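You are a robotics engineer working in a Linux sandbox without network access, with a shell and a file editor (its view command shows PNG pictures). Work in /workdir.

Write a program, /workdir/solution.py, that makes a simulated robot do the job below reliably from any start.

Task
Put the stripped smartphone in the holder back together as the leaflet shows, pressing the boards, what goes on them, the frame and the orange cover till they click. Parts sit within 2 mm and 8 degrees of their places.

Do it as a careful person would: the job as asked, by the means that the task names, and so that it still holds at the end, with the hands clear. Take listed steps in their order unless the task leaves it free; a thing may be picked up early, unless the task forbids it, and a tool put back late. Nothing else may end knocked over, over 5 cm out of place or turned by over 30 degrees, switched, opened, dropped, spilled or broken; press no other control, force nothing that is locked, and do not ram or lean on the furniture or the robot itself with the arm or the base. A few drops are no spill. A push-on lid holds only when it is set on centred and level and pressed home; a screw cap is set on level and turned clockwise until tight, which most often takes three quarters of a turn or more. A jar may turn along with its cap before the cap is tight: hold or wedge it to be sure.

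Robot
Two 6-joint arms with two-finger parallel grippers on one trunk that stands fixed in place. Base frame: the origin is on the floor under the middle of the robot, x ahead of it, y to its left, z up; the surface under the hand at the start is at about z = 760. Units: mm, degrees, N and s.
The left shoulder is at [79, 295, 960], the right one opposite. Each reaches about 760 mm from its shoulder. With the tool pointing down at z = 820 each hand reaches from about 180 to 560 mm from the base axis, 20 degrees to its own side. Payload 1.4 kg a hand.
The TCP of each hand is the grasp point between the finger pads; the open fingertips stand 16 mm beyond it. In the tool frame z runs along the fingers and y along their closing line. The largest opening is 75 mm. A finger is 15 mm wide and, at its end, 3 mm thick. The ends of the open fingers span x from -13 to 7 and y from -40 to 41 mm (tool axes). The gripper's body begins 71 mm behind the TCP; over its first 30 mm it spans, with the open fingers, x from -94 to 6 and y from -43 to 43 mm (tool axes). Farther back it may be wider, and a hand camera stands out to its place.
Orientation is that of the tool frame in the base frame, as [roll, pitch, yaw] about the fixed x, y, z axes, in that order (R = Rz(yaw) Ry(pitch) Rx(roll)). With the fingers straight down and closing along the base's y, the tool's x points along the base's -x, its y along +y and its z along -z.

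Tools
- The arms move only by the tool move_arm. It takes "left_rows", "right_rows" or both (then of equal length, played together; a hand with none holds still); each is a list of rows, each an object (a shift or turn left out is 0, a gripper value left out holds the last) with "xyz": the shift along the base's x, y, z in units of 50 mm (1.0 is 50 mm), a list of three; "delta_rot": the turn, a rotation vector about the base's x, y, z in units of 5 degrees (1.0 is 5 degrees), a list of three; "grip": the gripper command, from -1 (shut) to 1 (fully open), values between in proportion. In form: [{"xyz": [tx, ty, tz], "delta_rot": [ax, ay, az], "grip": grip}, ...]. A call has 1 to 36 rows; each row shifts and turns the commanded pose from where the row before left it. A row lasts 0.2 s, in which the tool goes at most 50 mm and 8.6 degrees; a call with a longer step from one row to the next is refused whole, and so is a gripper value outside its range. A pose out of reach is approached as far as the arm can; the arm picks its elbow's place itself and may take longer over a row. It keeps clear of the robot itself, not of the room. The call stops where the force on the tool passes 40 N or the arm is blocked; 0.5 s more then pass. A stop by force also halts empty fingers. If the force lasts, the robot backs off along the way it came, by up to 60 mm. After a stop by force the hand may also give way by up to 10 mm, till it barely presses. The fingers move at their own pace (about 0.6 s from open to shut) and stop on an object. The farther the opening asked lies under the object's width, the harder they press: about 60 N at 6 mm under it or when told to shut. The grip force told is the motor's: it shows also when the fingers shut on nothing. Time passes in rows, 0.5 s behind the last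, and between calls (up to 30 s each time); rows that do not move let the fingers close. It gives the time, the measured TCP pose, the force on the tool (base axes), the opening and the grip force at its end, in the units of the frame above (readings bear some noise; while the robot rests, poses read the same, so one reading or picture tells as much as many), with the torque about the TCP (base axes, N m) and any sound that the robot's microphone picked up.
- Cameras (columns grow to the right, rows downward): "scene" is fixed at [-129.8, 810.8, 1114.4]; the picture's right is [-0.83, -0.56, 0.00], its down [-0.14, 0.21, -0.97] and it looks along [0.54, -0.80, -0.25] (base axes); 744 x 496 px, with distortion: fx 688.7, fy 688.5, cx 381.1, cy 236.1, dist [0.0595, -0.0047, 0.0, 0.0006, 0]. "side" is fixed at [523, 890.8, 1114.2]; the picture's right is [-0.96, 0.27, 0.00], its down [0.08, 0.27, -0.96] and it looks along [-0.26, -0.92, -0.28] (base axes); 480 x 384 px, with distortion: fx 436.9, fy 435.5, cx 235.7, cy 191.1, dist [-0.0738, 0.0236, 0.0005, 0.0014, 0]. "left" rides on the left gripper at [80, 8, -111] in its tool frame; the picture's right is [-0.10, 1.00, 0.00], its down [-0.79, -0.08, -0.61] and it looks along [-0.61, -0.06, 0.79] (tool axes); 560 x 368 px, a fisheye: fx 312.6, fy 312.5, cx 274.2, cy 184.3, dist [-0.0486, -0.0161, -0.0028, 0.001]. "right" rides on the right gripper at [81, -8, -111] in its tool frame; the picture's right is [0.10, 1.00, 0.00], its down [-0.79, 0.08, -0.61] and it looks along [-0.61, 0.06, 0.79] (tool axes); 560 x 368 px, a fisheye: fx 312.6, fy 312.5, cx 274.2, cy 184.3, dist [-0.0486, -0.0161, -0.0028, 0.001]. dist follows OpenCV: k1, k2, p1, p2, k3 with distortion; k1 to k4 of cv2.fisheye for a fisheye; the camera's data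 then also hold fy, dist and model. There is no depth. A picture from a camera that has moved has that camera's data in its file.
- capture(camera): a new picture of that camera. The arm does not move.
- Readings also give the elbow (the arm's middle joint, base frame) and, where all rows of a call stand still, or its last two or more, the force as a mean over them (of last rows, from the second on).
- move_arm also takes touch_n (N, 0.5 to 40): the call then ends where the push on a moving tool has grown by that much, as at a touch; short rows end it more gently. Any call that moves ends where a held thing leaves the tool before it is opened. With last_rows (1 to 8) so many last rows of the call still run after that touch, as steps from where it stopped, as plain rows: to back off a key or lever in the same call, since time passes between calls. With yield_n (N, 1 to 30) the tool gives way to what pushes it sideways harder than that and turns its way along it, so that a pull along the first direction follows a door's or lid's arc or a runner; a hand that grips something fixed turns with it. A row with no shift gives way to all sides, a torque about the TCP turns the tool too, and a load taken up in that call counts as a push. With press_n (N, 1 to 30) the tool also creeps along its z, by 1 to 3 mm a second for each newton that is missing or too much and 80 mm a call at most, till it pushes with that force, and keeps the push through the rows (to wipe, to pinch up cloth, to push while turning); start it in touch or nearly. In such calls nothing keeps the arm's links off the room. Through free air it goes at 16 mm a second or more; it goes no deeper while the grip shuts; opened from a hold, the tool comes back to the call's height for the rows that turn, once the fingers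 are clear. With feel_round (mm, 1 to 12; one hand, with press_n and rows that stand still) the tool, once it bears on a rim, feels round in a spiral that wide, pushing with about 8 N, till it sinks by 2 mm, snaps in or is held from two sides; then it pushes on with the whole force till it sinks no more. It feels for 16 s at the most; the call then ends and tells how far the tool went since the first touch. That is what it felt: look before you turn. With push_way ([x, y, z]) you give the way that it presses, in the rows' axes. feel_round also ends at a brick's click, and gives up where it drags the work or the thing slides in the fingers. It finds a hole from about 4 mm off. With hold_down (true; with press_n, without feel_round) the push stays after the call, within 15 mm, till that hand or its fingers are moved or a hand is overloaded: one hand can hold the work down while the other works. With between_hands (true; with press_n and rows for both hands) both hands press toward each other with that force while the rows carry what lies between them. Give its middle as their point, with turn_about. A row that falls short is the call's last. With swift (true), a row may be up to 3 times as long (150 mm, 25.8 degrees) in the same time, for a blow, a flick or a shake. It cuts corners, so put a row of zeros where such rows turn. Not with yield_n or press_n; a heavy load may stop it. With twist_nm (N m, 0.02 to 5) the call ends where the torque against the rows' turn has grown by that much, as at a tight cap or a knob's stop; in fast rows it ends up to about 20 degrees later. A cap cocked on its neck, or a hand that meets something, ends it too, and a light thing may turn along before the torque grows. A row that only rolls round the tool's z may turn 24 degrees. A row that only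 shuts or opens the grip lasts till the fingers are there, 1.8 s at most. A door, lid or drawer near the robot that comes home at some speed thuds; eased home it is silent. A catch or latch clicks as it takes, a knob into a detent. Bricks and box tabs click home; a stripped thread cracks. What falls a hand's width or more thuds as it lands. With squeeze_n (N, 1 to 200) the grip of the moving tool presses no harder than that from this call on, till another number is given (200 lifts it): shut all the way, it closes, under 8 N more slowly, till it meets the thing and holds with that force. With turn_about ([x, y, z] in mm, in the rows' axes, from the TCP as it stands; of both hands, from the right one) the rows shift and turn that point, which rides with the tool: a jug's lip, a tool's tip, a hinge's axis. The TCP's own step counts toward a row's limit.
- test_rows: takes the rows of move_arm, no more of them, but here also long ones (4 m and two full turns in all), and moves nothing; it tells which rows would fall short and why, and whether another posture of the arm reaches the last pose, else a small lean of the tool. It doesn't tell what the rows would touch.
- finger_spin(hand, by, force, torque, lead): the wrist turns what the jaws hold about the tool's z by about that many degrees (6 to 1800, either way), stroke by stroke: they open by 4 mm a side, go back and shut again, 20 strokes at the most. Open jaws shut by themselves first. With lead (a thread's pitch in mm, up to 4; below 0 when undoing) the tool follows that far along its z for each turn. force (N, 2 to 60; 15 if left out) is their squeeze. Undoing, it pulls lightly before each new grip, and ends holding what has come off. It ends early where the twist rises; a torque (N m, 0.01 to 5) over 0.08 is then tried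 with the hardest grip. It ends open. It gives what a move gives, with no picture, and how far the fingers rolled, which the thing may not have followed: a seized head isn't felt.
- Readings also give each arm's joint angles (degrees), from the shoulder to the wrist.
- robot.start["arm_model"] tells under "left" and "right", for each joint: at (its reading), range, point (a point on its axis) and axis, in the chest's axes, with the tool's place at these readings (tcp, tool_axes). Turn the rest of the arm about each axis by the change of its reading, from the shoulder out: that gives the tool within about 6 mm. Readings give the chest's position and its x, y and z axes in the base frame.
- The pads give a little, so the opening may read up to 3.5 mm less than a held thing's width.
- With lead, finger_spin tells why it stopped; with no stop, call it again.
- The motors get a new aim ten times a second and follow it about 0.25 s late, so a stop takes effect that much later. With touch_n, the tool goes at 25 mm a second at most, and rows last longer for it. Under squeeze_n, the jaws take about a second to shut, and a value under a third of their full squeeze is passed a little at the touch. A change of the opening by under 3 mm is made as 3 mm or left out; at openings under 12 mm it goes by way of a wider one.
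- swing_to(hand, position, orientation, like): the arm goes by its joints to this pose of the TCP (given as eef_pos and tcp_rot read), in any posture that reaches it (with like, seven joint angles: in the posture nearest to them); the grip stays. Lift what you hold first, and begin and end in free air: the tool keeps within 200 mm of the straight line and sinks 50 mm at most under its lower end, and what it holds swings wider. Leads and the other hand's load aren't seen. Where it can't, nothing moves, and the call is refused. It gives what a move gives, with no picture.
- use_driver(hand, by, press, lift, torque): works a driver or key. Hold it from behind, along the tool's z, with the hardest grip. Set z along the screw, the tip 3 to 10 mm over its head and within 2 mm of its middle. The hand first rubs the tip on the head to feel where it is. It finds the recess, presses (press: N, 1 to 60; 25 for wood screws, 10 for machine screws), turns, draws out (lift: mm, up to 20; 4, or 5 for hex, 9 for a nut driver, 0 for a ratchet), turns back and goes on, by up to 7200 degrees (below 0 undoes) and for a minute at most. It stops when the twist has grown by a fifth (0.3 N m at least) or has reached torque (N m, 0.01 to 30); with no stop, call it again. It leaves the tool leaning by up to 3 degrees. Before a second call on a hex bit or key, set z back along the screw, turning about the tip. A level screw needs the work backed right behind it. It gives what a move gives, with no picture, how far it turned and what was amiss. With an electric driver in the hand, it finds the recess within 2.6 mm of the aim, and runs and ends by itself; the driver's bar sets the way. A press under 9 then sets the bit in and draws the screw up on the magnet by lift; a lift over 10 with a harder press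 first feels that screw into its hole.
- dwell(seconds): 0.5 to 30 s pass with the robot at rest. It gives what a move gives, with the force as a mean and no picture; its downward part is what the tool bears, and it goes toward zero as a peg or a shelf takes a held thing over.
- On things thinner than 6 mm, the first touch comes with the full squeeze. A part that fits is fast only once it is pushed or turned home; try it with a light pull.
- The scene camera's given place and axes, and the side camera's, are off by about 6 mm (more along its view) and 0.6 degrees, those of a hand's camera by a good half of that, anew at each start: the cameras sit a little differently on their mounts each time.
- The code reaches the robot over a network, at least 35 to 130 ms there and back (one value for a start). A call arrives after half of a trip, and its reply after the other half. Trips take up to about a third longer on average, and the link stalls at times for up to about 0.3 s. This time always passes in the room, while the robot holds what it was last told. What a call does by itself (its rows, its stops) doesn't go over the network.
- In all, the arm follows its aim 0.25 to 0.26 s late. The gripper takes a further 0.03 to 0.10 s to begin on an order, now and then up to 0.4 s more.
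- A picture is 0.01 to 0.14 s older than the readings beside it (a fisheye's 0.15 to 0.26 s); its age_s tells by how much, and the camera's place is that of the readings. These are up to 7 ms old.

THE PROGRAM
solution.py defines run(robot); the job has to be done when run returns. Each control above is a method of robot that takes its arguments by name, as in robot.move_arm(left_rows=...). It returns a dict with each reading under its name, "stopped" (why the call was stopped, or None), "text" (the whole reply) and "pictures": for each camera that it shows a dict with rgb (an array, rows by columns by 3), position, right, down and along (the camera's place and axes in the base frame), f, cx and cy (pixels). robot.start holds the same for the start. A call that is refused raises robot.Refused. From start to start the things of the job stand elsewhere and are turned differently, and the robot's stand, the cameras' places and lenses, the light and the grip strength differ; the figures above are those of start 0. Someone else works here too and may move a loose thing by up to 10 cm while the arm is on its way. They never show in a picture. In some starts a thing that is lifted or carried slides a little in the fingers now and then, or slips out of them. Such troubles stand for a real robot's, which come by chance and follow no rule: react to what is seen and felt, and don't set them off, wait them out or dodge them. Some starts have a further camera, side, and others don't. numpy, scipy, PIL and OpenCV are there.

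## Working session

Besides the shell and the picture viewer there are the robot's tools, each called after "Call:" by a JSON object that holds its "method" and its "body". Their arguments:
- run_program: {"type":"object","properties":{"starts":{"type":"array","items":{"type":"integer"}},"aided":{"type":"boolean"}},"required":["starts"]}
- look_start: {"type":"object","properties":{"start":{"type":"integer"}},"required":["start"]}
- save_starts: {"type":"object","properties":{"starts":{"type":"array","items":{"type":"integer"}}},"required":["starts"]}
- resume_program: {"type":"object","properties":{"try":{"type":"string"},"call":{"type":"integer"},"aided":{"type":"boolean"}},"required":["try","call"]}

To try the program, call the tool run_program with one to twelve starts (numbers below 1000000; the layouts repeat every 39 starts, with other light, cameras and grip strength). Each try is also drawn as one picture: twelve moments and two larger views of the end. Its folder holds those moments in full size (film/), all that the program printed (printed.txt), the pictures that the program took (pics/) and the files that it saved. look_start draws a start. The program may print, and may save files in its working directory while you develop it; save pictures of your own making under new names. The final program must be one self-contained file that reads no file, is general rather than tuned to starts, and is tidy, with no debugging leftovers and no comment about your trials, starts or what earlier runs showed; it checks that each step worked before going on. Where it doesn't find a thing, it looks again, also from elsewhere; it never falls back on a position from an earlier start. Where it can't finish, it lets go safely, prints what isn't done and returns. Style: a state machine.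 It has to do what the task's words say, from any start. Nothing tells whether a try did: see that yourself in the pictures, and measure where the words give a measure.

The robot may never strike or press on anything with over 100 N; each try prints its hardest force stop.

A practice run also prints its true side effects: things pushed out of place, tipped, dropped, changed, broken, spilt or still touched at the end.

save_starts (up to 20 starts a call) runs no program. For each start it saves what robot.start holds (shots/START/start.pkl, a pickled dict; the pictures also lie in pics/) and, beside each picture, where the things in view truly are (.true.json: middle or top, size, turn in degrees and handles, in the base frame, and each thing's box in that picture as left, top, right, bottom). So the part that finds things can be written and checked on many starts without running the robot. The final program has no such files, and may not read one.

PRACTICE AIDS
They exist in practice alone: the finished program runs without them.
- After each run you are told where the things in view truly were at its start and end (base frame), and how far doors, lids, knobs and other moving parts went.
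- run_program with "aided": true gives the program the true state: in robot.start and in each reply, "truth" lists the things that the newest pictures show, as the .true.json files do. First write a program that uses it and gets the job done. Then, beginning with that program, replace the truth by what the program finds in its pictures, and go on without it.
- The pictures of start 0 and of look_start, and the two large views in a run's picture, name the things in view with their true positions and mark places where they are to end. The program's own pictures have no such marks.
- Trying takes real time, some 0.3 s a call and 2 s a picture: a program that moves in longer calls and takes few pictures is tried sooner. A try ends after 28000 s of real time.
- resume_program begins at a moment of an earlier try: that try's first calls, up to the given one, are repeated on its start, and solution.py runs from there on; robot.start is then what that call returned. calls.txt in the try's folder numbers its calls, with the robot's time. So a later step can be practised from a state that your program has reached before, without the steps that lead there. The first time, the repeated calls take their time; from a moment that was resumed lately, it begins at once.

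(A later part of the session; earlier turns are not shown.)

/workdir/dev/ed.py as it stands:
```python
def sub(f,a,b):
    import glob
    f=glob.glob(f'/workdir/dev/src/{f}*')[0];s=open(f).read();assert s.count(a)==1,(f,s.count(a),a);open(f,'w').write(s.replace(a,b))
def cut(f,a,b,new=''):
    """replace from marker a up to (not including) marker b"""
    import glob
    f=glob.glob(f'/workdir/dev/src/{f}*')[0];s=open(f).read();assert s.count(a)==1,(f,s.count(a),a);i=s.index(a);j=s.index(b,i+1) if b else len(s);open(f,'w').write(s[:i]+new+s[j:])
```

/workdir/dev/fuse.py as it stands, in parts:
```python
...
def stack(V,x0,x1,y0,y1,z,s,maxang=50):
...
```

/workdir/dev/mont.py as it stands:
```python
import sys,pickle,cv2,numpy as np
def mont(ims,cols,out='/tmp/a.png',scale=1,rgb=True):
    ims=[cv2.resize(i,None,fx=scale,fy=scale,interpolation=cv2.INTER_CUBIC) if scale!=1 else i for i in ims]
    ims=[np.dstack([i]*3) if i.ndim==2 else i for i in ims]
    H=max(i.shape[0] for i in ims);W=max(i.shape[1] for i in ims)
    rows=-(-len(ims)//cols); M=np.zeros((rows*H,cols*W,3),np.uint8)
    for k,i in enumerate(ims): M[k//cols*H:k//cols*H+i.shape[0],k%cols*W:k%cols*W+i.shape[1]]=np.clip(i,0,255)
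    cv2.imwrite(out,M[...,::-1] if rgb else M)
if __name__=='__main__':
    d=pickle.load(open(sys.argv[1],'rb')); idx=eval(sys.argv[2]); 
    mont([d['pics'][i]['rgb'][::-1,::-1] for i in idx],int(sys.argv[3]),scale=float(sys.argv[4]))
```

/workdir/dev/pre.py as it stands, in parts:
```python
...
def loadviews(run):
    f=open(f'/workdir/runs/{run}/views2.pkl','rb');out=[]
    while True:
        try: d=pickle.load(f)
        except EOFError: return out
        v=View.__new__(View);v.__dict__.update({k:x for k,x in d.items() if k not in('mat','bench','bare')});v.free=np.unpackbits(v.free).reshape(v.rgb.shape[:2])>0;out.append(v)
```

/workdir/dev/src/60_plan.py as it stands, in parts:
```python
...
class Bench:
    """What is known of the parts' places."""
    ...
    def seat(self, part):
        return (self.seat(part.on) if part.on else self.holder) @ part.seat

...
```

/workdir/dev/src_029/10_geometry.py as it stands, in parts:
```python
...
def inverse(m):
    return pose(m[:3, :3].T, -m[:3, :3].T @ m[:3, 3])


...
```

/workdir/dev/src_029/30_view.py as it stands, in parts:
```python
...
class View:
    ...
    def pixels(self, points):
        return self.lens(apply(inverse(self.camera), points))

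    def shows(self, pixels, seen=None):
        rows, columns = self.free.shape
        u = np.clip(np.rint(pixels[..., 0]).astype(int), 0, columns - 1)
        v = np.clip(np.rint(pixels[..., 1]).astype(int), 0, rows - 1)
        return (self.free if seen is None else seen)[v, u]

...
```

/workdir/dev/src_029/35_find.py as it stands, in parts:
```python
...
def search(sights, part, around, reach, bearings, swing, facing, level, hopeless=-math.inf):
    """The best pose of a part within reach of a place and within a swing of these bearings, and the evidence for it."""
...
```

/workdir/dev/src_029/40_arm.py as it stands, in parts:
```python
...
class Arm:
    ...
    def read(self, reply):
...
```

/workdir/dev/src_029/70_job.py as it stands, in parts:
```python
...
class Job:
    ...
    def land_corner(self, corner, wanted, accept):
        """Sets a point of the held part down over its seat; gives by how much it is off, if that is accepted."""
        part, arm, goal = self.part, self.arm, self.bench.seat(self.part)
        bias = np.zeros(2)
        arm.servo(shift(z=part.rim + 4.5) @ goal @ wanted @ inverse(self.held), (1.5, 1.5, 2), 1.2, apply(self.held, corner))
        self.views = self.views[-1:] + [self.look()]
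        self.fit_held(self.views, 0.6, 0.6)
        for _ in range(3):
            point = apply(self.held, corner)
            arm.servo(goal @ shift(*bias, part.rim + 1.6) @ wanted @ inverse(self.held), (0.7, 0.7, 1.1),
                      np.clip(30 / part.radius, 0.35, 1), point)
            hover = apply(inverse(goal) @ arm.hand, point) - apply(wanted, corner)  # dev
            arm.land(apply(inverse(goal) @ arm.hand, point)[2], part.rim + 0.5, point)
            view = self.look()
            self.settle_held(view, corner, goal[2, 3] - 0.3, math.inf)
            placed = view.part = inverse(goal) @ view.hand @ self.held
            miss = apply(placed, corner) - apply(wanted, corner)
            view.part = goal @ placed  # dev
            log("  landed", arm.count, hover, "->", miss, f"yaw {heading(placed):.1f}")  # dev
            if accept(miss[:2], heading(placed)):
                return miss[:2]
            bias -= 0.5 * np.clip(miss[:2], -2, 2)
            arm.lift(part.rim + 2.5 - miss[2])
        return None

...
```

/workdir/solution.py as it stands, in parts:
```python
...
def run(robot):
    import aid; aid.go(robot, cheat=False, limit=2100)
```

```bash
cd /workdir/dev; cat sm.py; python sm.py '029*' | cut -c1-420; cat lg; cat devrun.py
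```

```text
"""sm.py 'RUN*' [part]: one line a run: for each part the states it went through and its time"""
import sys,glob,re
ab=dict(PICK='p',INSERT='I',CHECK='c',PRESS='P',RUB='R',LAY_DOWN='L',EXAMINE='E',SURVEY='S',RECOVER='X',PLAN='',NEXT='',FINISH='F',REVIEW='V',CALIBRATE='')
for d in sorted(glob.glob('/workdir/runs/'+sys.argv[1])):
    out=[];cur=None
    for l in open(d+'/log.txt'):
        m=re.match(r'== (\w+) (.*) t ([\d.]+)',l)
        if m:
            st,p,t=m[1],m[2][:4],float(m[3])
            if st=='NEXT': continue
            if p!=cur: out.append([p,'',t]);cur=p
            out[-1][1]+=ab.get(st,st[0].lower())
        elif l.startswith('TROUBLE'): out[-1][1]+='!'
        elif l.startswith('SKIP'): out[-1][1]+='#'
        elif l.startswith('END'): out.append(['end','',float(l.split()[2])])
    print(d.split('start')[-1],' '.join(f'{a[0]}:{a[1]}({b[2]-a[2]:.0f})' if a[1] not in('pIc','pIcPc') or b[2]-a[2]>110 else a[0][:2] for a,b in zip(out,out[1:]) if a[0]!='None'))
156 he se ea vi ch lo si shie:pIcRcPc(95) wi main:EpLpIc(108) lo ba li co mi re
162 head:EpXEpLEpLEpIc(272) self:EpIc(120) earp:pIcESESSE#(289) vi ch lo si sh wide:EpIc(68) main:pXEpIc(110) lo ba li co mi rear:pIcPc(112)
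167 head:pLpIc(151) se ea vibr:pEEpIc(87) ch lo sim :pILpIcPc(276) sh wide:EpLEpLEpIc(187) main:ppIc(65) lo ba link:pXESEESE#(193) conn:pXEpIc(76) mid :pIc(120) rear:pLpIc(97)
169 head:EpIc(111) se ea vi ch lo si sh wide:EpIc(90) ma lo ba link:pEEpIcPcVcPcV(122) sim :cPcV(27) shie:cPcV(28) loud:cPcV(28) char:cPcV(31) wide:cPcV(30) main:cPcV(27) logi:cPcV(34) conn:pIcPcVcPcV(94) sim :cPcV(32) shie:cPcV(28) wide:cPcV(29) main:cPcV(28) logi:cPcV(32) link:cPcV(24) loud:cPcV(33) char:cPcV(32) mi rear:pLpIc(104)
170 he self:EEEEEpLESEpLEpIc(310) ea vi ch lo si sh wide:EpIc(78) main:pIcPcVcPcV(116) shie:cPc(18) lo batt:pIcRc(81) li conn:pXEpIc(73) mid :pIc(122) re
174 he self:pILpIcRcRc(242) earp:EpIcRcRcRcpLpIc(286) vibr:ESEpLEpLEpLEpIc(333) ch lo si shie:pIcPc(165) wide:pIcPcRcPcpIc(272) main:pESpIc(136) lo ba link:pIcPcVcPcV(99) loud:cPcV(26) shie:cPcV(25) char:cPcV(31) sim :cPcV(26) main:cPcV(34) wide:cPcV(26) logi:cPcV(26)
178 head:EpLEpLEpLEpLEpILpIcRcRc(568) self:pIcRc(107) ea vibr:EpIc(74) ch lo sim :pIcPc(131) shie:pIcPc(113) wi main:EpIc(165) lo ba li conn:pIcPc(120) mid :pILpEEpIc(264) rear:pL(45)
180 head:EpXEpL!XESEpLEpLEpIcRc(426) self:pIcRcRc(100) ea vibr:pEpIcESpLpIc(402) ch logi:pESSSSSSSSSSF(635)
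182 he self:EpIc(68) earp:pLpIc(110) vibr:EpIc(64) ch lo si sh wi main:EpLEpLEpIc(183) lo ba li co mi rear:pIcPc(116)
186 head:pIc(113) se ea vibr:pIcRc(142) char:pLpIc(105) lo sim :pIcPc(138) shie:pIcPcESESE#(263) wide:EEpLpIc(204) main:EpIc(96) loud:EpIc(160) batt:ESEpLpIc(306) link:pI!XESpXEEpXE!#(204) conn:ESE(88)
192 head:pLpIcRc(185) self:pIcRcRcRcRcpESE#(251) earp:pLpIcRcRc(157) vi ch logi:pIcPc(131) sim :pILpIcESESEp#(546) shie:pILpXEpIcPc(334) wi main:E(17) conn:ppEEE(59) main:ESE(94) mid :pL(44) main:pE#(23)
194 he self:pILpIc(197) earp:EpLEpLEppLEppLEpIc(336) vibr:ppXEpIc(106) ch lo si sh wi ma loud:EpIc(77) batt:pIcRc(87) li co mi re
#!/bin/bash
# lg RUN [from-regex] [lines]
sed -n "/${2:-CALIB}/,\$p" /workdir/runs/$1/log.txt | grep -v "== NEXT" | sed 's/ cpu [0-9]*//; s/  */ /g; s/\[ /[/g' | head -${3:-400}
"""dev harness: loads src/*.py into one namespace, records every call"""
import glob,pickle,os,time,sys,traceback
sys.path.insert(0,'/workdir/dev')
def load(d='/workdir/dev/src'):
    import types
    m=types.ModuleType('sol');sys.modules['sol']=m
    for f in sorted(glob.glob(d+'/*.py')): exec(compile(open(f).read(),f,'exec'),m.__dict__)
    return m
class Rec:
    def __init__(s,robot):
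        s.robot=robot;s.start=robot.start;s.Refused=robot.Refused;s.n=0;s.f=open('rec.pkl','wb');s.put('start',{},robot.start);s.t=0;s.truth=robot.start.get('truth')
    def put(s,name,kw,r): pickle.dump((name,kw,r),s.f);s.f.flush()
    def __getattr__(s,name):
        def call(**kw):
            s.n+=1
            try: r=getattr(s.robot,name)(**kw)
            except s.Refused as e: s.put(name,kw,{'refused':str(e)}); raise
            s.t=r.get('t',s.t);s.put(name,kw,r)
            if r.get('truth'): s.truth=r['truth']
            return r
        return call
def records(run):
    f=open(f'/workdir/runs/{run}/rec.pkl','rb')
    while True:
        try: yield pickle.load(f)
        except EOFError: return
def startno(): return int(os.getcwd().split('start')[-1].split('_')[0])
class Stub:
    def __init__(s,start): s.start={k:v for k,v in start.items()}
```

```bash
cd /workdir/dev; grep -h END /workdir/runs/029*/log.txt | cut -c1-60; for d in /workdir/runs/029*; do echo $d $(wc -l < $d/calls.txt) $(grep -c capture $d/calls.txt) $(stat -c %y $d/log.txt | cut -c12-19); done; df -h /workdir | tail -1; du -sh /workdir/runs
```

```text
END t 1248.6 cpu 135.84 setbacks {}
END t 1702.4 cpu 303.01 setbacks {'headphone module': 1, 'ea
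END t 1781.7 cpu 214.21 setbacks {'vibration motor': 2, 'sim
END t 1752.7 cpu 177.08 setbacks {'link strip': 2}
END t 1543.4 cpu 231.45 setbacks {'selfie camera': 6, 'conne
END t 2195.3 cpu 232.0 setbacks {'selfie camera': 1, 'earpie
END t 2144.3 cpu 220.93 setbacks {'headphone module': 3, 'mi
END t 1714.6 cpu 530.24 setbacks {'headphone module': 4, 'vi
END t 1264.9 cpu 156.16 setbacks {}
END t 2117.9 cpu 400.27 setbacks {'shield can': 6, 'wide cam
END t 2119.5 cpu 316.95 setbacks {'selfie camera': 6, 'sim r
END t 1583.6 cpu 195.2 setbacks {'selfie camera': 1, 'earpie
/workdir/runs/029_start156 870 196 12:07:04
/workdir/runs/029_start162 1128 284 12:18:21
/workdir/runs/029_start167 1198 288 12:17:58
/workdir/runs/029_start169 1194 305 12:18:01
/workdir/runs/029_start170 996 260 12:15:51
/workdir/runs/029_start174 1517 356 12:23:26
/workdir/runs/029_start178 1543 327 12:25:58
/workdir/runs/029_start180 921 295 12:20:19
/workdir/runs/029_start182 895 221 12:07:02
/workdir/runs/029_start186 1475 332 12:29:07
/workdir/runs/029_start192 1447 325 12:25:36
/workdir/runs/029_start194 1088 256 12:12:56
/dev/vda        252G   30G   52G  37% /
28G	/workdir/runs
```

```bash
cd /workdir/dev; cat > build.py <<'E'
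"""build.py [out]: joins src into one file without the dev lines"""
import glob,re,sys,ast
head='''"""Puts a stripped smartphone back together with a two-armed robot.

The hands' cameras find the mat, the holder and the parts. Each picture of the bench also teaches a
filter where the soft arm truly is. Each part is picked, if need be laid down and picked anew till it
is upright and handy, drawn into a corner of its seat, pressed home, and checked by eye and ear.
"""
'''
text=head+''.join(open(f).read() for f in sorted(glob.glob('src/*.py')))
text=''.join(l for l in text.splitlines(True) if not re.search(r'#\s*dev\s*$',l))
text=re.sub(r'\n{4,}','\n\n\n',text)
tree=ast.parse(text)
names=[n.id for n in ast.walk(tree) if isinstance(n,ast.Name) and isinstance(n.ctx,ast.Load)]+[n.attr for n in ast.walk(tree) if isinstance(n,ast.Attribute) and isinstance(n.ctx,ast.Load)]
defs={n.name for n in ast.walk(tree) if isinstance(n,(ast.FunctionDef,ast.ClassDef))}|{n.id for n in ast.walk(tree) if isinstance(n,ast.Name) and isinstance(n.ctx,ast.Store)}|{n.attr for n in ast.walk(tree) if isinstance(n,ast.Attribute) and isinstance(n.ctx,ast.Store)}|{a.asname or a.name for n in ast.walk(tree) if isinstance(n,(ast.Import,ast.ImportFrom)) for a in n.names}
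print('unused:',sorted(d for d in defs if d not in names and not d.startswith('_') and d.upper() not in names))
import builtins
args={a.arg for n in ast.walk(tree) if isinstance(n,ast.arguments) for a in n.args+n.kwonlyargs+[x for x in(n.vararg,n.kwarg) if x]}|{n.name for n in ast.walk(tree) if isinstance(n,ast.ExceptHandler)}
print('undefined:',sorted({n.id for n in ast.walk(tree) if isinstance(n,ast.Name) and isinstance(n.ctx,ast.Load)}-defs-args-set(dir(builtins))))
print(len(text.splitlines()),'lines; longest',max(map(len,text.splitlines())))
open(sys.argv[1] if len(sys.argv)>1 else '/tmp/built.py','w').write(text)
E
python - <<'E'
from ed import *
sub('70','placed = view.part = inverse(goal) @ view.hand @ self.held','placed = inverse(goal) @ view.hand @ self.held')
E
python build.py; ./lg 029_start169 'PICK link' 60
```

```text
unused: []
undefined: []
2357 lines; longest 139
== PICK link strip t 903.2
 spot -0.44 [11.76 -1.1 0. 0. 0. -5.92]
== EXAMINE link strip t 910.6
 examined link strip 0.90 0.0 [-155.16 -61.76 0. 0. 0. 142. ]
== EXAMINE link strip t 922.7
 examined link strip 0.99 0.0 [-155.3 -62.28 0. 0. 0. 141.33]
== PLAN link strip t 938.4
 hold ('left', 0, 90, 0) -4.1 (0, 0) False
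== PICK link strip t 938.4
 spot 0.66 [0.09 0.79 -0. 0. 0. 0. ]
 near share 0.93 like 0.19 [0.06 0.22 0. 0.01 -0. -0.09]
 near share 0.90 like 0.18 [0.35 -0.29 0. 0.01 -0. 0.02]
 at grasp 4 [-0.6 1.33 -0.56 -0.25 0.16 0.02] [43.2 34.97 105.33 40.38 88.94 -86.5 ]
 held share 0.96 like 0.16 [-0.01 -0.01 1.19 0.83 -0.02 -0.05]
 shut -1.4 out 2.08 2.7
== INSERT link strip t 955.1
 q [16.42 54.08 61.32 65.84 89.23 105.31]
 held share 0.94 like 0.15 [0.01 0.11 -0.24 0.45 0.04 -0.03]
 landed 3 [0.39 0.41 2.21] -> [0.36 -0.15 1.91] yaw -0.1
 opened 2.6 0.1 [0. -0. 0.1] {'snap': 7, 'pop': 0}
== CHECK link strip t 976.6
 check share 0.78 like 0.41 [-0.8 -0.19 1.33 0.61 5.07 -2.77]
== PRESS link strip t 983.6
 pressed [-3. 0.6 21.6] True [-2.26 1.91 2.32]
== CHECK link strip t 995.9
 check share 0.75 like 0.36 [0.07 -0.17 0.97 0.11 0.89 -2.89]
== REVIEW link strip t 1001.8
== CHECK link strip t 1001.8
 check share 0.83 like 0.33 [0.07 -0.22 1.2 -0.05 1.49 -2.79]
== PRESS link strip t 1007.7
 pressed [1.2 -1.3 22.8] True [-1.53 0.66 2.01]
== CHECK link strip t 1018.9
 check share 0.76 like 0.33 [0.31 -0.91 0.42 -0.65 -3.02 -2.25]
== REVIEW link strip t 1024.9
== CHECK sim reader t 1024.9
 check share 0.88 like 0.66 [0.21 -0.14 0.43 -0.66 -0. -1.18]
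== PRESS sim reader t 1031.8
 pressed [-0.8 -0.5 22.5] False [-2.78 1.59 -0.67]
 pressed [1. -0.4 28. ] False [-5.56 2.59 -6.64]
== CHECK sim reader t 1045.3
 check share 0.89 like 0.59 [0.37 -0.07 0.36 0.65 0.15 -0.48]
== REVIEW sim reader t 1052.3
== CHECK shield can t 1052.3
 check share 0.77 like 0.59 [0.3 -0.4 0.46 0.39 0.17 -0.77]
== PRESS shield can t 1059.2
 pressed [0.1 -1.4 23.2] False [-1.65 2.29 -0.33]
 pressed [-1.9 -0.9 27.9] False [-5.14 3.12 -6.56]
== CHECK shield can t 1073.1
 check share 0.88 like 0.66 [-0.04 -0.26 0.47 0.22 -0.15 -0.82]
== REVIEW shield can t 1080.2
== CHECK loudspeaker t 1080.2
 check share 0.73 like 0.81 [-1. 0.12 0.78 -1.66 -0.57 0.01]
== PRESS loudspeaker t 1085.9
 pressed [1.6 -0.4 24. ] False [-4.76 2.6 -0.02]
 pressed [-0.6 0.4 29.5] False [-6.43 4.04 -5.68]
== CHECK loudspeaker t 1101.0
 check share 0.71 like 0.67 [-0.9 0.03 0.8 -0.65 -1.39 0.2 ]
== REVIEW loudspeaker t 1108.3
== CHECK charging board t 1108.3
 check share 0.48 like 0.25 [0.15 -0.26 -0.53 0.9 -3.05 0.52]
```

```bash
cd /workdir/runs; for d in $(ls | grep -E '^0(0|1|2[0-4])'); do rm -rf $d/pics $d/rec.pkl $d/film; done; du -sh .; cd /workdir/dev; cat ph.py fv.py rc.py; for r in /workdir/runs/02[5-9]*; do echo $(basename $r) $(sed -n '/INSERT link/,/PICK conn/p' $r/log.txt | grep -E "landed|check|pressed" | head -4| sed 's/landed . .* -> /L/; s/check share .* like [0-9.]* /C/; s/pressed \[[^]]*\]/P/' | tr -s ' '); done
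```

```text
23G	.
"""ph.py RUN [n0 n1 [step]] [-r x0,x1,y0,y1,z]: the phone from straight above in each kept view"""
from pre import *
from mont import mont
A=sys.argv[1:];R=(-50,50,-80,90,23)
if '-r' in A: i=A.index('-r');R=eval(A[i+1]);del A[i:i+2]
V=loadviews(A[0]);n0,n1,st=(list(map(int,A[1:]))+[0,9999,1][len(A)-1:])
k=min(4,300/max(R[1]-R[0],R[3]-R[2]));x,y=np.arange(R[0],R[1],1/k),np.arange(R[3],R[2],-1/k)
G=np.stack(np.broadcast_arrays(x[None],y[:,None],float(R[4])),-1);ims=[]
for v in V:
    if not n0<=v.n<=n1: continue
    px=v.pixels(G).astype(np.float32)
    if v.shows(px.reshape(-1,2)[::37]).mean()<.35: continue
    im=cv2.remap(v.rgb,px[...,0],px[...,1],cv2.INTER_CUBIC);im=np.clip(im*1.35,0,255).astype(np.uint8);cv2.putText(im,f'{v.n} {(v.tag[1] or "")[:5]}',(2,13),0,.45,(255,255,0),1);ims.append(im)
ims=ims[::st][:60];print(len(ims));mont(ims,max(1,1800//ims[0].shape[1]))
"""fv.py RUN n1-n2 ... [-k scale] [-o]: full views (kept) by call number with optional overlay of .part"""
from over import *
A=sys.argv[1:];ov='-o' in A;A=[a for a in A if a!='-o'];k=1.6
if '-k' in A: i=A.index('-k');k=float(A[i+1]);del A[i:i+2]
ims=[];PT={p.name:p for p in make_parts()}
for a in A:
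    if 'start' in a: V=loadviews(a);continue
    lo,hi=(list(map(int,a.split('-')))*2)[:2]
    for v in V:
        if lo<=v.n<=hi:
            im=cv2.resize(np.clip(v.rgb*1.25,0,255).astype(np.uint8),None,fx=k,fy=k,interpolation=cv2.INTER_CUBIC)
            if ov and hasattr(v,'part'):
                part=PT[v.tag[1]];E=part.edges_from(apply(inverse(v.part),v.eye));px=v.pixels(apply(v.part,E[:,:3]))
                for u in (px[v.shows(px)]+.5)*k-.5: cv2.circle(im,tuple(int(round(x)) for x in u),1,(0,255,0),-1)
            im=im[int(20*k):int(300*k),int(100*k):int(460*k)][::-1,::-1].copy();cv2.putText(im,str(v.n),(3,18),0,.6,(255,255,0),2);ims.append(im)
mont(ims,max(1,int(1800/360/k)))
"""rc.py RUN t0 t1: calls between two times"""
import sys,numpy as np,devrun
np.set_printoptions(precision=1,suppress=True,linewidth=200)
run,t0,t1=sys.argv[1],float(sys.argv[2]),float(sys.argv[3]);t=0
for n,(name,kw,r) in enumerate(devrun.records(run)):
    t=r.get('t',t)
    if t<t0: continue
    if t>t1: break
    if name=='capture': print(n,'cap',end=' | ');continue
    if name!='move_arm': print(n,name);continue
    a='left' if 'left_rows' in kw else 'right';rows=kw[a+'_rows']
    if 'refused' in r: print(n,r);continue
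    print(n,t,a[0],len(rows),'g' ,None if 'grip' not in rows[0] else round((rows[0]['grip']+1)*37.5,1),'sq',kw.get('squeeze_n'),np.array(r[a+'_eef_pos']),'F',np.array(r[a+'_force']),'w',r[a+'_width'],r[a+'_grasp_force'],r['stopped'] or '',r.get('heard') or '')
025_start1
025_start17
025_start27
025_start4
025_start5
025_start9
026_start11
026_start12
026_start14
026_start15
026_start18
026_start19
026_start20
026_start24
026_start26
026_start29
026_start3
026_start38
027_start117 L[-1.99 1.88 -0.3 ] yaw -0.1 L[ 0.15 0.31 -0.3 ] yaw -0.1 P False [-1.42 -2.28 -6.17] P False [ -3.44 -1.45 -10.3 ]
027_start121
027_start129
027_start130
027_start131 L[ 0.55 -0.01 1.77] yaw -0.1 P False [-5.85 -3.03 -6.78] P False [ -8.02 -4.34 -12.05] L[0.5 0.68 1.7 ] yaw -0.0
027_start132
027_start135
027_start137 L[ 0.43 -1. 2.44] yaw -0.2 P True [-4.53 3.92 -6.04]
027_start141 L[ 0.85 -0.42 4.06] yaw -0.4 P False [-1.53 -0.98 -2.53] P False [-4.29 1.69 -9.19] L[-0.33 -0.54 2.24] yaw -0.1
027_start143 L[-0.23 -0.3 1.34] yaw 0.1 P False [-4.6 3.38 -3.12] P False [-6.96 4.9 -8.36] L[-0.36 -0.56 0.92] yaw -0.0
027_start146
027_start155
028_start30
029_start156 L[-0.27 -0.76 2.05] yaw -0.1 C[-0.71 -0.35 1.31 -0.48 3.26 -0.06] P True [-0.31 -0.42 -0.16]
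029_start162 L[-0.16 0.14 2.27] yaw 0.2 C[-0.39 -0.59 1.37 0.38 0.4 0.38] P True [-0.18 -0.21 2.16]
029_start167
029_start169 L[ 0.36 -0.15 1.91] yaw -0.1 C[-0.8 -0.19 1.33 0.61 5.07 -2.77] P True [-2.26 1.91 2.32] C[ 0.07 -0.17 0.97 0.11 0.89 -2.89]
029_start170 L[0.54 0.33 2.64] yaw 0.4 C[ 0.28 0.17 1.4 -0.37 2.5 -2.27] P True [ 0.39 -0.66 1.27]
029_start174 L[-0.23 0.04 1.23] yaw -0.0 C[-0.23 -0.31 1.19 0.19 1.45 -0.01] P True [0.42 0.92 5.31] C[-0.28 -0.04 1.41 0.38 1.77 -2.57]
029_start178 L[0.71 0.16 3.03] yaw -0.1 C[ 0.11 -0.3 1.32 0.15 1.62 0.09] P True [1.04 0.19 4.89]
029_start180
029_start182 L[-0.68 -0.62 2.06] yaw -0.0 C[-1.12 -0.84 1.36 0.33 4.71 -0.04] P True [-3.5 1.38 2.42]
029_start186
029_start192
029_start194 L[0.33 0.89 1.75] yaw 0.1 C[ 0.03 -0.26 1.31 0.21 1.45 -0.07] P True [-6.3 -4.46 -1.38]sed: can't read /workdir/runs/028_start30/log.txt: No such file or directory
```

```bash
cd /workdir/dev; python rc.py 029_start169 972 1020 | cut -c1-150; python rc.py 029_start174 1890 1960 | grep -E "snap|pop" | cut -c1-150; grep -n "link strip t" /workdir/runs/029_start174/log.txt | head; python - <<'E'
from pre import *
for r in ('029_start169','029_start174','029_start182'):
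    print(r,[v.n for v in loadviews(r) if v.tag[1]=='link strip'])
E
```

```text
700 972.4 l 1 g None sq None [512.2 126.6 807.2] F [ 4.3 -2.3  2.2] w 5.6 57.0  
701 973.2 l 1 g None sq None [512.2 126.6 807.1] F [-1.  -0.6  1.5] w 5.6 57.3  
702 974.4 l 3 g 9.5 sq 10 [512.2 126.6 807.2] F [-0.2 -1.5  1.5] w 9.6 0.1  
703 976.6 l 8 g None sq None [514.5 126.3 821.1] F [ 2.  -1.  -0.5] w 9.6 0.1  
704 979.0 l 7 g 75.0 sq 45 [512.7 127.  820.7] F [ 1.6  0.3 -0.6] w 74.8 0.0  
705 cap | 706 983.6 l 19 g 75.0 sq None [511.2 132.  832.3] F [ 0.3  0.6 -0.1] w 74.8 0.0  
707 cap | 708 986.1 l 7 g 64.0 sq None [516.4 126.  817.8] F [-4.1  1.6  0.3] w 63.6 0.0  
709 cap | 710 987.5 l 3 g None sq None [514.3 127.6 810.5] F [-4.9  2.7  0.3] w 63.6 0.2  
711 988.7 l 3 g None sq None [512.6 126.7 810.8] F [ 3.6 -0.9 -1. ] w 63.6 0.0  
712 989.9 l 3 g None sq None [513.5 125.8 813.4] F [-1.8  0.7 -0.9] w 63.6 0.1  
713 991.5 l 5 g None sq None [513.6 125.8 810.4] F [-2.7  1.2  1.8] w 63.6 0.1  
714 993.3 l 6 g None sq None [512.8 127.9 805.9] F [-3.   0.6 21.6] w 63.2 0.0  snap
715 995.9 l 10 g None sq None [514.4 126.4 824.5] F [-3.3  1.6 -1.5] w 63.6 0.1  pop
716 997.7 l 5 g 75.0 sq 45 [514.5 126.6 824.5] F [-0.4 -0.4 -0.1] w 74.4 0.1  
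717 cap | 718 1001.8 l 16 g 75.0 sq None [515.2 130.  836.1] F [-1.4 -0.6  0.5] w 74.4 0.1  
719 cap | 720 1003.4 l 2 g 75.0 sq 45 [515.  129.5 836.2] F [1.7 0.4 0. ] w 74.4 0.1  
721 cap | 722 1007.7 l 17 g 75.0 sq None [508.2 127.7 834.4] F [ 4.8 -1.6 -1.1] w 74.4 0.1  
723 cap | 724 1010.0 l 5 g 64.0 sq None [517.7 125.7 822.3] F [-1.9 -0.7 -0.6] w 64.4 0.1  
725 cap | 726 1011.4 l 3 g None sq None [513.9 128.4 810.8] F [-7.9  2.5 -0.7] w 64.4 0.0  
727 1012.6 l 3 g None sq None [515.1 127.2 813.3] F [-9.3  3.5  0.5] w 64.4 0.0  
728 1014.2 l 5 g None sq None [515.8 127.1 810.1] F [0.6 0.2 2.4] w 64.4 0.0  
729 1016.2 l 7 g None sq None [514.  127.7 805.8] F [ 1.2 -1.3 22.8] w 64.0 0.1  snap
730 1018.9 l 10 g None sq None [513.7 127.9 821.7] F [ 1.1 -0.4 -0.3] w 64.4 0.1  pop
566:== PLAN link strip t 1896.9 cpu 217
568:== PICK link strip t 1896.9 cpu 217
575:== INSERT link strip t 1914.9 cpu 219
580:== CHECK link strip t 1940.2 cpu 220
582:== PRESS link strip t 1946.0 cpu 220
584:== CHECK link strip t 1962.7 cpu 220
586:== NEXT link strip t 1969.3 cpu 221
587:== REVIEW link strip t 1969.3 cpu 221
588:== CHECK link strip t 1969.3 cpu 221
590:== PRESS link strip t 1974.1 cpu 221
029_start169 [665, 667, 669, 671, 673, 675, 677, 679, 681, 686, 688, 691, 694, 699, 705, 707, 709, 717, 719, 721, 723, 725, 732, 734, 1003, 1005, 1007, 1015, 1017]
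029_start174 [1326, 1330, 1334, 1336, 1339, 1344, 1354, 1360, 1362, 1364, 1375, 1378, 1380, 1382, 1384, 1394, 1397]
029_start182 [696, 700, 705, 707, 710, 713, 717, 723, 725, 727]
```

```bash
cd /workdir/dev; python fv.py 029_start169 694 705 707 709 717 719 732 734 -k 1.65; cp /tmp/a.png /tmp/b.png;  python rc.py 029_start174 1946 1990 | grep -E "snap|pop" | cut -c1-150
```

```text
1372 1960.5 r 7 g None sq None [559.3 -19.5 812.5] F [0.3 1.  0.5] w 64.0 0.1 stopped in row 7 (right hand): the arm was blocked (hand on something ou
1373 1962.7 r 8 g None sq None [552.1 -23.1 824.5] F [-1.4  0.3  1.1] w 64.0 0.1  pop
1391 1986.6 r 7 g None sq None [557.3 -22.9 811.8] F [1.7 1.9 4.4] w 64.0 0.1 stopped in row 7 (right hand): the arm was blocked (hand on something ou
1392 1988.8 r 8 g None sq None [551.6 -26.  824.3] F [-1.5 -0.1 -0.1] w 64.0 0.1  pop
```

View /tmp/b.png

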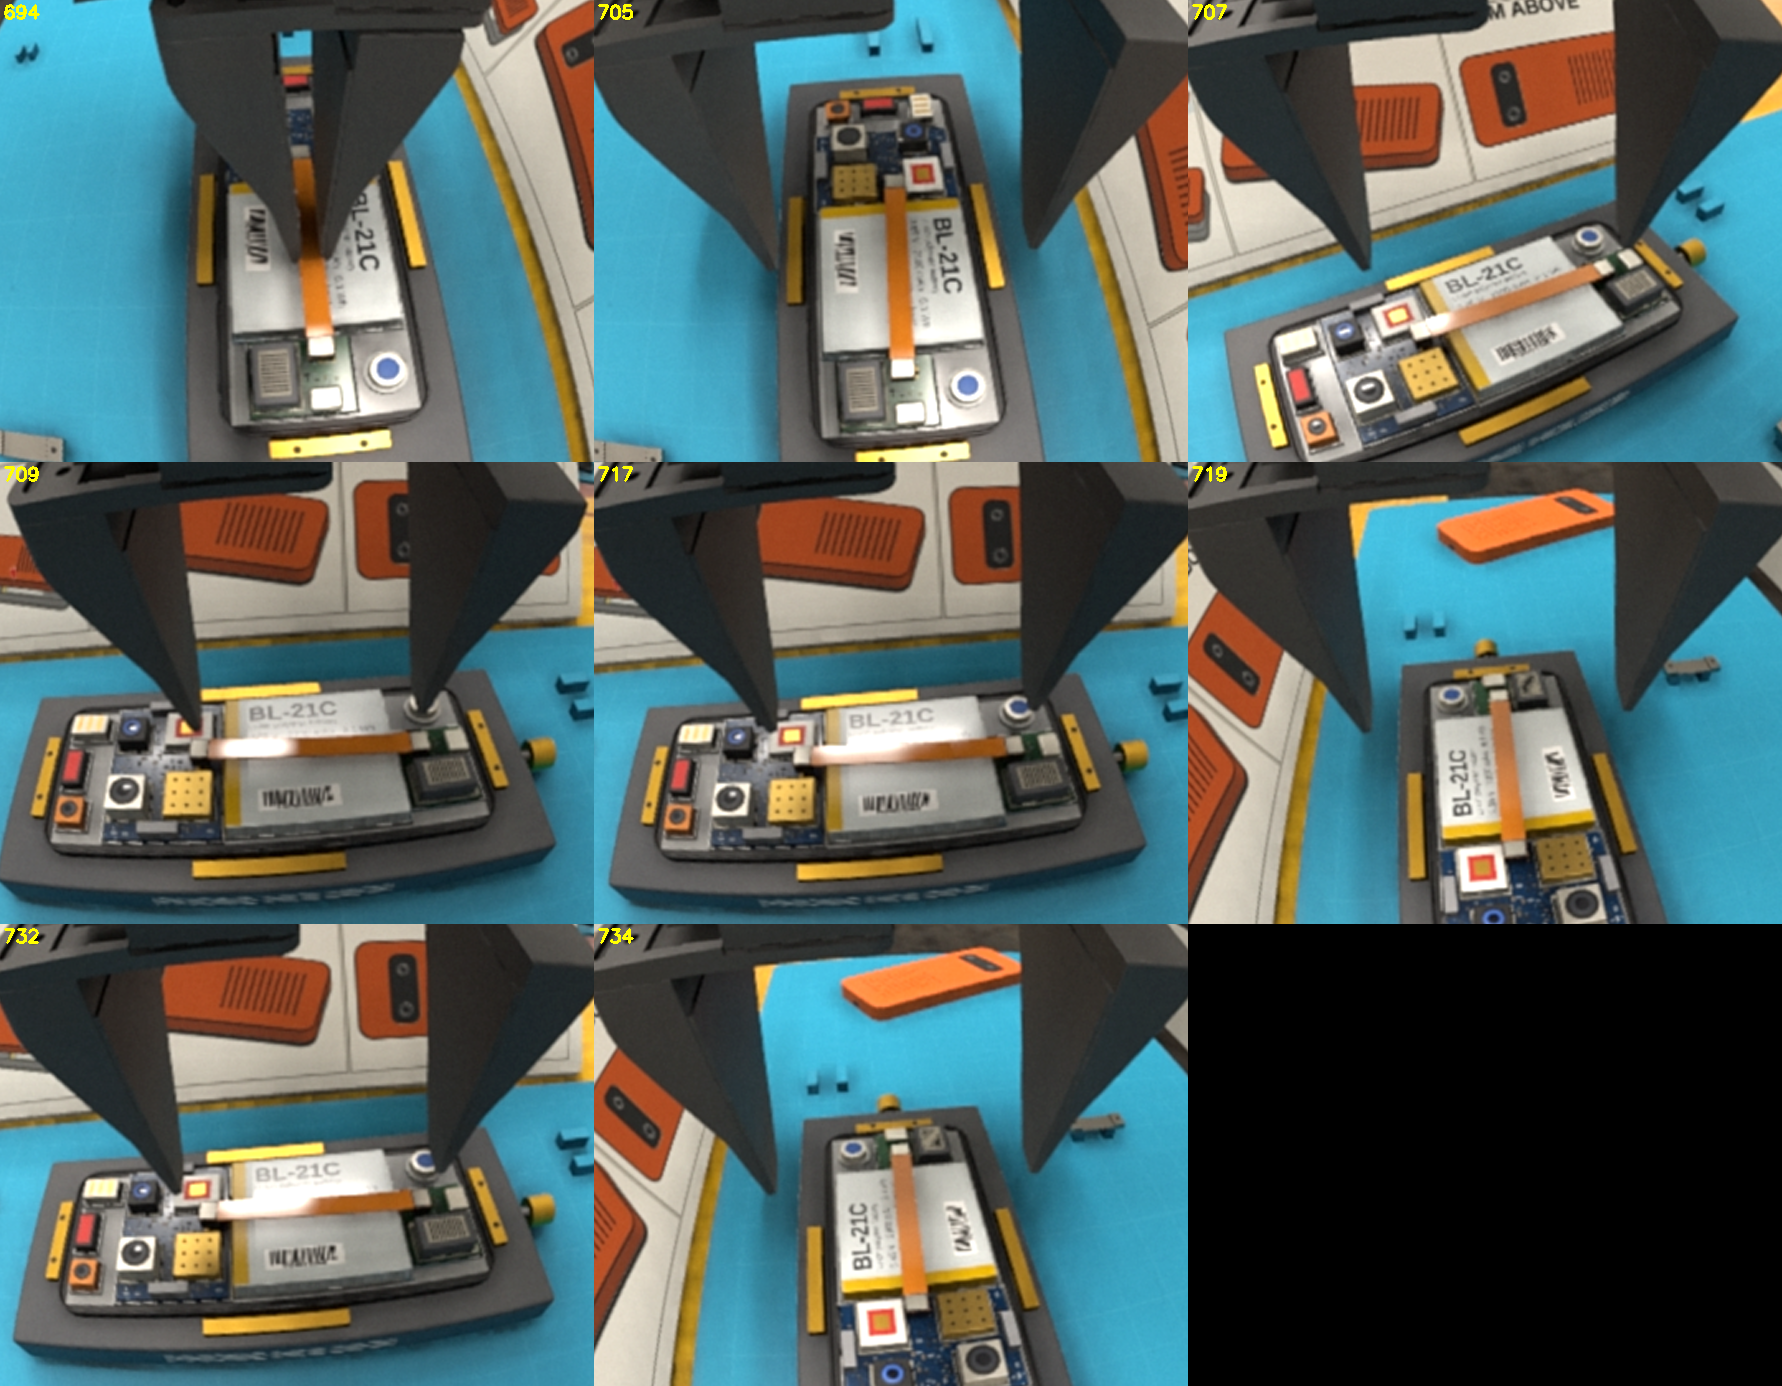

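```bash
cd /workdir/runs/029_start169; ls; ls film | head -20; cat printed.txt | head; cd /workdir/dev; cat truth.py; python ph.py 029_start169 705 734 1 -r '(-20,20,-65,35,27)' ; cp /tmp/a.png /tmp/b.png
```

```text
calls.txt
film
film.png
log.txt
pics
printed.txt
rec.pkl
solution.py
views2.pkl
00_0s.png
01_36s.png
02_128s.png
03_186s.png
04_287s.png
05_399s.png
06_615s.png
07_852s.png
08_1052s.png
09_1238s.png
10_1524s.png
11_1753s.png
Not done: a part that came unclicked
import json,glob,numpy as np
from cam import O
def truth(s):
    s%=39;D={}
    for f in glob.glob(f'/workdir/shots/{s}/pics/*.true.json'):
        for t in json.load(open(f))['things']:
            D[t['name']]=dict(t,w=np.array(t['centre'])-[O[s][0]-15,O[s][1]-135,766])
    return D
if __name__=='__main__':
    TT=[truth(s) for s in range(39)]
    for n in TT[0]:
        W=np.array([t[n]['w'] for t in TT]);B=np.array([t[n]['centre'] for t in TT])
        if W[:,0].std()<1: continue
        d=np.minimum(np.hypot(B[:,0]-60,B[:,1]-300),np.hypot(B[:,0]-60,B[:,1]+300))
        print(n,'x',W[:,0].min(),W[:,0].max(),'y',W[:,1].min(),W[:,1].max(),'reach',np.sort(d)[[0,-3,-2,-1]].round())
        print('    odd',[(s,*t[n]['w'].astype(int).tolist(),int(t[n]['yaw']),t[n]['tilt']) for s,t in enumerate(TT) if t[n]['tilt'] or t[n]['w'][2]<2])
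        print('    far',[(s,*t[n]['w'][:2].astype(int).tolist()) for s,t in enumerate(TT) if t[n]['w'][0]>40 and abs(t[n]['w'][1])<240])
    def corners(t):
        a=np.radians(t['yaw']);R=np.array([[np.cos(a),-np.sin(a)],[np.sin(a),np.cos(a)]]);u=np.linspace(-.5,.5,41)
        p=np.vstack([np.c_[u,u*0+k] for k in(-.5,.5)]+[np.c_[u*0+k,u] for k in(-.5,.5)])*t['size'][:2]
        return p@R.T+t['w'][:2]
    G=[]
    for s,t in enumerate(TT):
        t=dict(t,holder=dict(yaw=0,size=[80,177],w=np.zeros(3)));N=list(t);C={n:corners(t[n]) for n in N}
        for i,a in enumerate(N):
            for b in N[:i]:
                d=np.linalg.norm(C[a][:,None]-C[b][None],axis=2).min()
                if d<6: G.append((round(float(d),1),s,a[:6],b[:6]))
    print(sorted(G))
10
```

View /tmp/b.png

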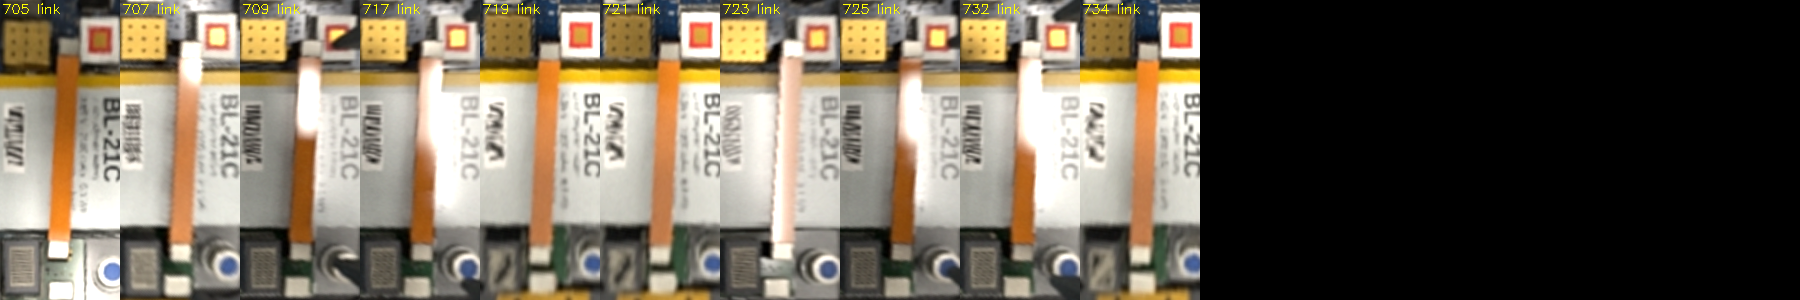

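```bash
cd /workdir/dev; f(){ ./lg $1 "$2" $3 | grep -vE "near share|opened|== PLAN|spot|examined" | cut -c1-130; echo ----; }; f 029_start174 'INSERT selfie' 110
```

```text
== INSERT selfie camera t 155.0
 q [33.03 45.13 83.22 15.79 111.55 25.01]
 held share 0.58 like 0.52 [-0.12 -0.03 -0.07 0.12 -1.87 -0.05]
 landed 2 [0.43 -0.19 4.31] -> [1.96 0.28 -0.13] yaw -0.5
 landed 2 [-1.45 0.53 3.89] -> [-0.29 0.42 0.17] yaw -0.5
 slid 0 [-1.2 0.95 7.24] [7.24 2.59]
 held share 0.63 like 0.51 [-0.03 0.03 0.02 0.08 -0.44 -0.03]
 landed 6 [0.2 0.18 4.11] -> [1.35 -1.34 0. ] yaw 0.5
 dragged 1 [0.94 2.65]
 dragged 0 [-0.57 1.41 3.38]
 cornered [1. -1.] [3.24 0.18 -0.63] yaw 0.6
 held share 0.65 like 0.56 [-0.02 0.02 0.04 0.1 0.32 -0.04]
 landed 2 [0.32 0.57 2.85] -> [-0.62 -0.17 1.07] yaw 0.6
 dragged 0 [1.15 1.41 2.23]
 dragged 1 [-1.87 -1.04 1.15 1.66 1.98 2.63]
 cornered [-1. 1.] [-2.08 0.28 -0.22] yaw 0.8
 held share 0.66 like 0.56 [-0.06 -0.01 0.07 0.06 -0.28 -0.04]
 landed 3 [-0.26 0.33 3.79] -> [-1.62 -1.48 1.49] yaw -0.4
 dragged 1 [1.65]
 dragged 0 [2.03]
 cornered [-1. -1.] [0.22 0.75 0.73] yaw -0.7
 level [2.04 -0.56 0.24 1.16 -0.95 0.23]
 held share 0.63 like 0.48 [-0.1 -0.03 0.05 0.07 -0.68 -0.05]
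 landed 3 [-0.61 0.07 2.84] -> [1.06 -0.74 0.07] yaw -0.5
 dragged 0 [0.33 2.64]
 dragged 1 [1.96]
 cornered [1. 1.] [2.76 0.27 -0.25] yaw -0.1
== LAY_DOWN selfie camera t 253.2
 hold ('left', 0, 90, 0) -2.7 (0, 0) False
== PICK selfie camera t 268.8
 at grasp 6 [0.15 0.46 -0.44 0.03 -0.14 -0.52] [52.39 50.6 75.58 51.41 91.89 -100.69]
 held share 0.86 like 0.50 [0.09 0.02 1.25 -0.38 0.01 0.11]
 shut -1.3 out 2.41 3.0
== INSERT selfie camera t 292.0
 q [24.35 73.51 25.95 79.35 92.08 111.2 ]
 held share 0.79 like 0.39 [0.01 -0.08 -0. -1.32 -0.02 0.1 ]
 landed 3 [-0.15 0.67 3.07] -> [0.48 2.2 -0.04] yaw 0.6
 landed 2 [-0.84 -1.49 3.61] -> [-0.85 0.09 0.28] yaw 0.5
 dragged 0 [0.89 2.39]
 dragged 1 [0.44 1.98]
 cornered [-1. 1.] [0.35 -0.86 -0.01] yaw 0.5
 level [-0.52 1.13 -0.39 -0.51 -0.21 0.09]
== CHECK selfie camera t 333.3
 check share 0.59 like 0.44 [2.08 0.42 0.02 0.91 3.29 1.14]
== RUB selfie camera t 339.5
 rubbed [-1. -0.23] [-8.82 -0.49 -3.32]
== CHECK selfie camera t 353.1
 check share 0.44 like 0.26 [0.31 -0.18 1.6 2.29 3.73 -0.2 ]
== RUB selfie camera t 358.6
 rubbed [-1. 0.56] [-1.84 0.67 -2.24]
 rubbed [-1. 0.56] [-2.79 0.37 -2.11]
 rubbed [-1. 0.56] [-3.6 1.46 -2.45]
== CHECK selfie camera t 370.6
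 check share 0.47 like 0.19 [0.18 -0.27 0.62 2.13 -4.21 5.34]
== EXAMINE earpiece t 376.4
 hold ('left', 0, 90, -2) -1.0 (0, 0) False
== PICK earpiece t 391.2
 at grasp 3 [-1.03 0.51 -0.38 0. -0.24 0.27] [53.23 50.75 79.69 54.68 105.28 -62.65]
 held share 0.54 like 0.59 [-0.04 0.03 1.22 -0.38 0.05 -0.32]
 shut -1.05 out 2.06 3.0
== INSERT earpiece t 412.7
 q [19.9 67.18 40.11 65.81 78.62 107.93]
 held share 0.66 like 0.50 [-0.04 -0.08 0.03 0.34 0.03 -0.16]
 landed 7 [0.57 -0.54 4.71] -> [3.28 -0.6 2.67] yaw 0.6
 landed 3 [-0.57 -0.39 4.75] -> [3.16 0.43 2.47] yaw 0.7
 landed 9 [-2.46 0.49 2.25] -> [-1.26 2.06 0.18] yaw 0.4
 held share 0.60 like 0.56 [-0.01 0.05 0.02 0.27 0.01 -0.02]
 landed 7 [-0.12 0.1 2.7 ] -> [0.94 -0.55 0.52] yaw -0.5
 dragged 1 [0.67 1.54 2.03]
 dragged 0 [-1.62 0.97 1.84 2.57]
 cornered [-1. -1.] [-0.76 -0.25 0.19] yaw -0.7
 level [-1.05 0.23 0.15 1.53 -0.25 0.3 ]
== CHECK earpiece t 494.6
 check share 0.51 like 0.55 [2.4 0.1 0.66 1.21 -0.46 -1.31]
== RUB earpiece t 501.2
 rubbed [-1. -0.06] [-2.35 -2.41 -1.3 ]
 rubbed [-1. -0.06] [-5.11 -1.88 -1.31]
== CHECK earpiece t 517.5
 check share 0.56 like 0.61 [1.47 0.13 1.72 -2.96 -7.57 2.21]
== RUB earpiece t 523.1
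 rubbed [-1. -0.02] [-1.92 -0.41 -1.13]
 rubbed [-1. -0.02] [-3.46 -1.84 -1.21]
== CHECK earpiece t 537.9
 check share 0.52 like 0.46 [0.08 -0.14 1.73 0.83 0.97 -1.96]
== RUB earpiece t 543.8
 rubbed [-0.18 1. ] [-1.11 1.04 -0.66]
 rubbed [-0.18 1. ] [-1.23 1.57 -0.96]
 rubbed [-0.18 1. ] [-1.23 2.09 -1.26]
 rubbed [-0.18 1. ] [-1.42 2.62 -1.36]
 rubbed [-0.18 1. ] [-1.67 3.33 -1.55]
== CHECK earpiece t 564.1
 check share 0.50 like 0.51 [0.04 0.07 1.51 -2.12 7.16 -10.43]
 hold ('left', 1, 0, 4) -3.3 (0, 0) [-170. -20. 0. 0. 0. 0.]
== PICK earpiece t 569.8
----
```

```bash
cd /workdir/dev; cat > ph2.py <<'E'
"""ph2.py RUN n,n,.. [-r x0,x1,y0,y1,z] [-k scale]: rectified crops with a 10 mm tick grid and the seats' outlines"""
from pre import *
from mont import mont
A=sys.argv[1:];R=(-42,42,35,85,21.5);k=7
if '-r' in A: i=A.index('-r');R=eval(A[i+1]);del A[i:i+2]
if '-k' in A: i=A.index('-k');k=float(A[i+1]);del A[i:i+2]
x,y=np.arange(R[0],R[1],1/k),np.arange(R[3],R[2],-1/k);B=Bench()
G=np.stack(np.broadcast_arrays(x[None],y[:,None],float(R[4])),-1);ims=[]
for a in A:
  if 'start' in a: V=loadviews(a);run=a;continue
  lo,hi,st=(list(map(int,a.split('-')))+[0,1][len(a.split('-'))-1:]);hi=hi or lo;got=[]
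  for v in V:
    if not lo<=v.n<=hi: continue
    px=v.pixels(G).astype(np.float32)
    if v.shows(px.reshape(-1,2)[::37]).mean()<.35: continue
    im=cv2.remap(v.rgb,px[...,0],px[...,1],cv2.INTER_CUBIC);im=np.clip(im*1.35,0,255).astype(np.uint8)
    to=lambda X,Y:(int(round((X-R[0])*k)),int(round((R[3]-Y)*k)))
    for p in B.parts[:6]:
        for sx in(-1,1):
            for sy in(-1,1): cv2.circle(im,to(*(B.seat(p)[:2,3]+p.half*[sx,sy])),2,(0,255,0),-1)
    for j in JAWS:
        for X in j[:2]:
            for Y in j[2:]: cv2.circle(im,to(X,Y),2,(255,0,255),-1)
    cv2.putText(im,f'{run[-3:]} {v.n} {(v.tag[1] or "")[:5]}',(2,15),0,.55,(255,255,0),2);got.append(im)
  ims+=got[::st]
print(len(ims));mont(ims,max(1,1800//ims[0].shape[1]))
E
python ph2.py 029_start174 30-420-5
```

```text
14
```

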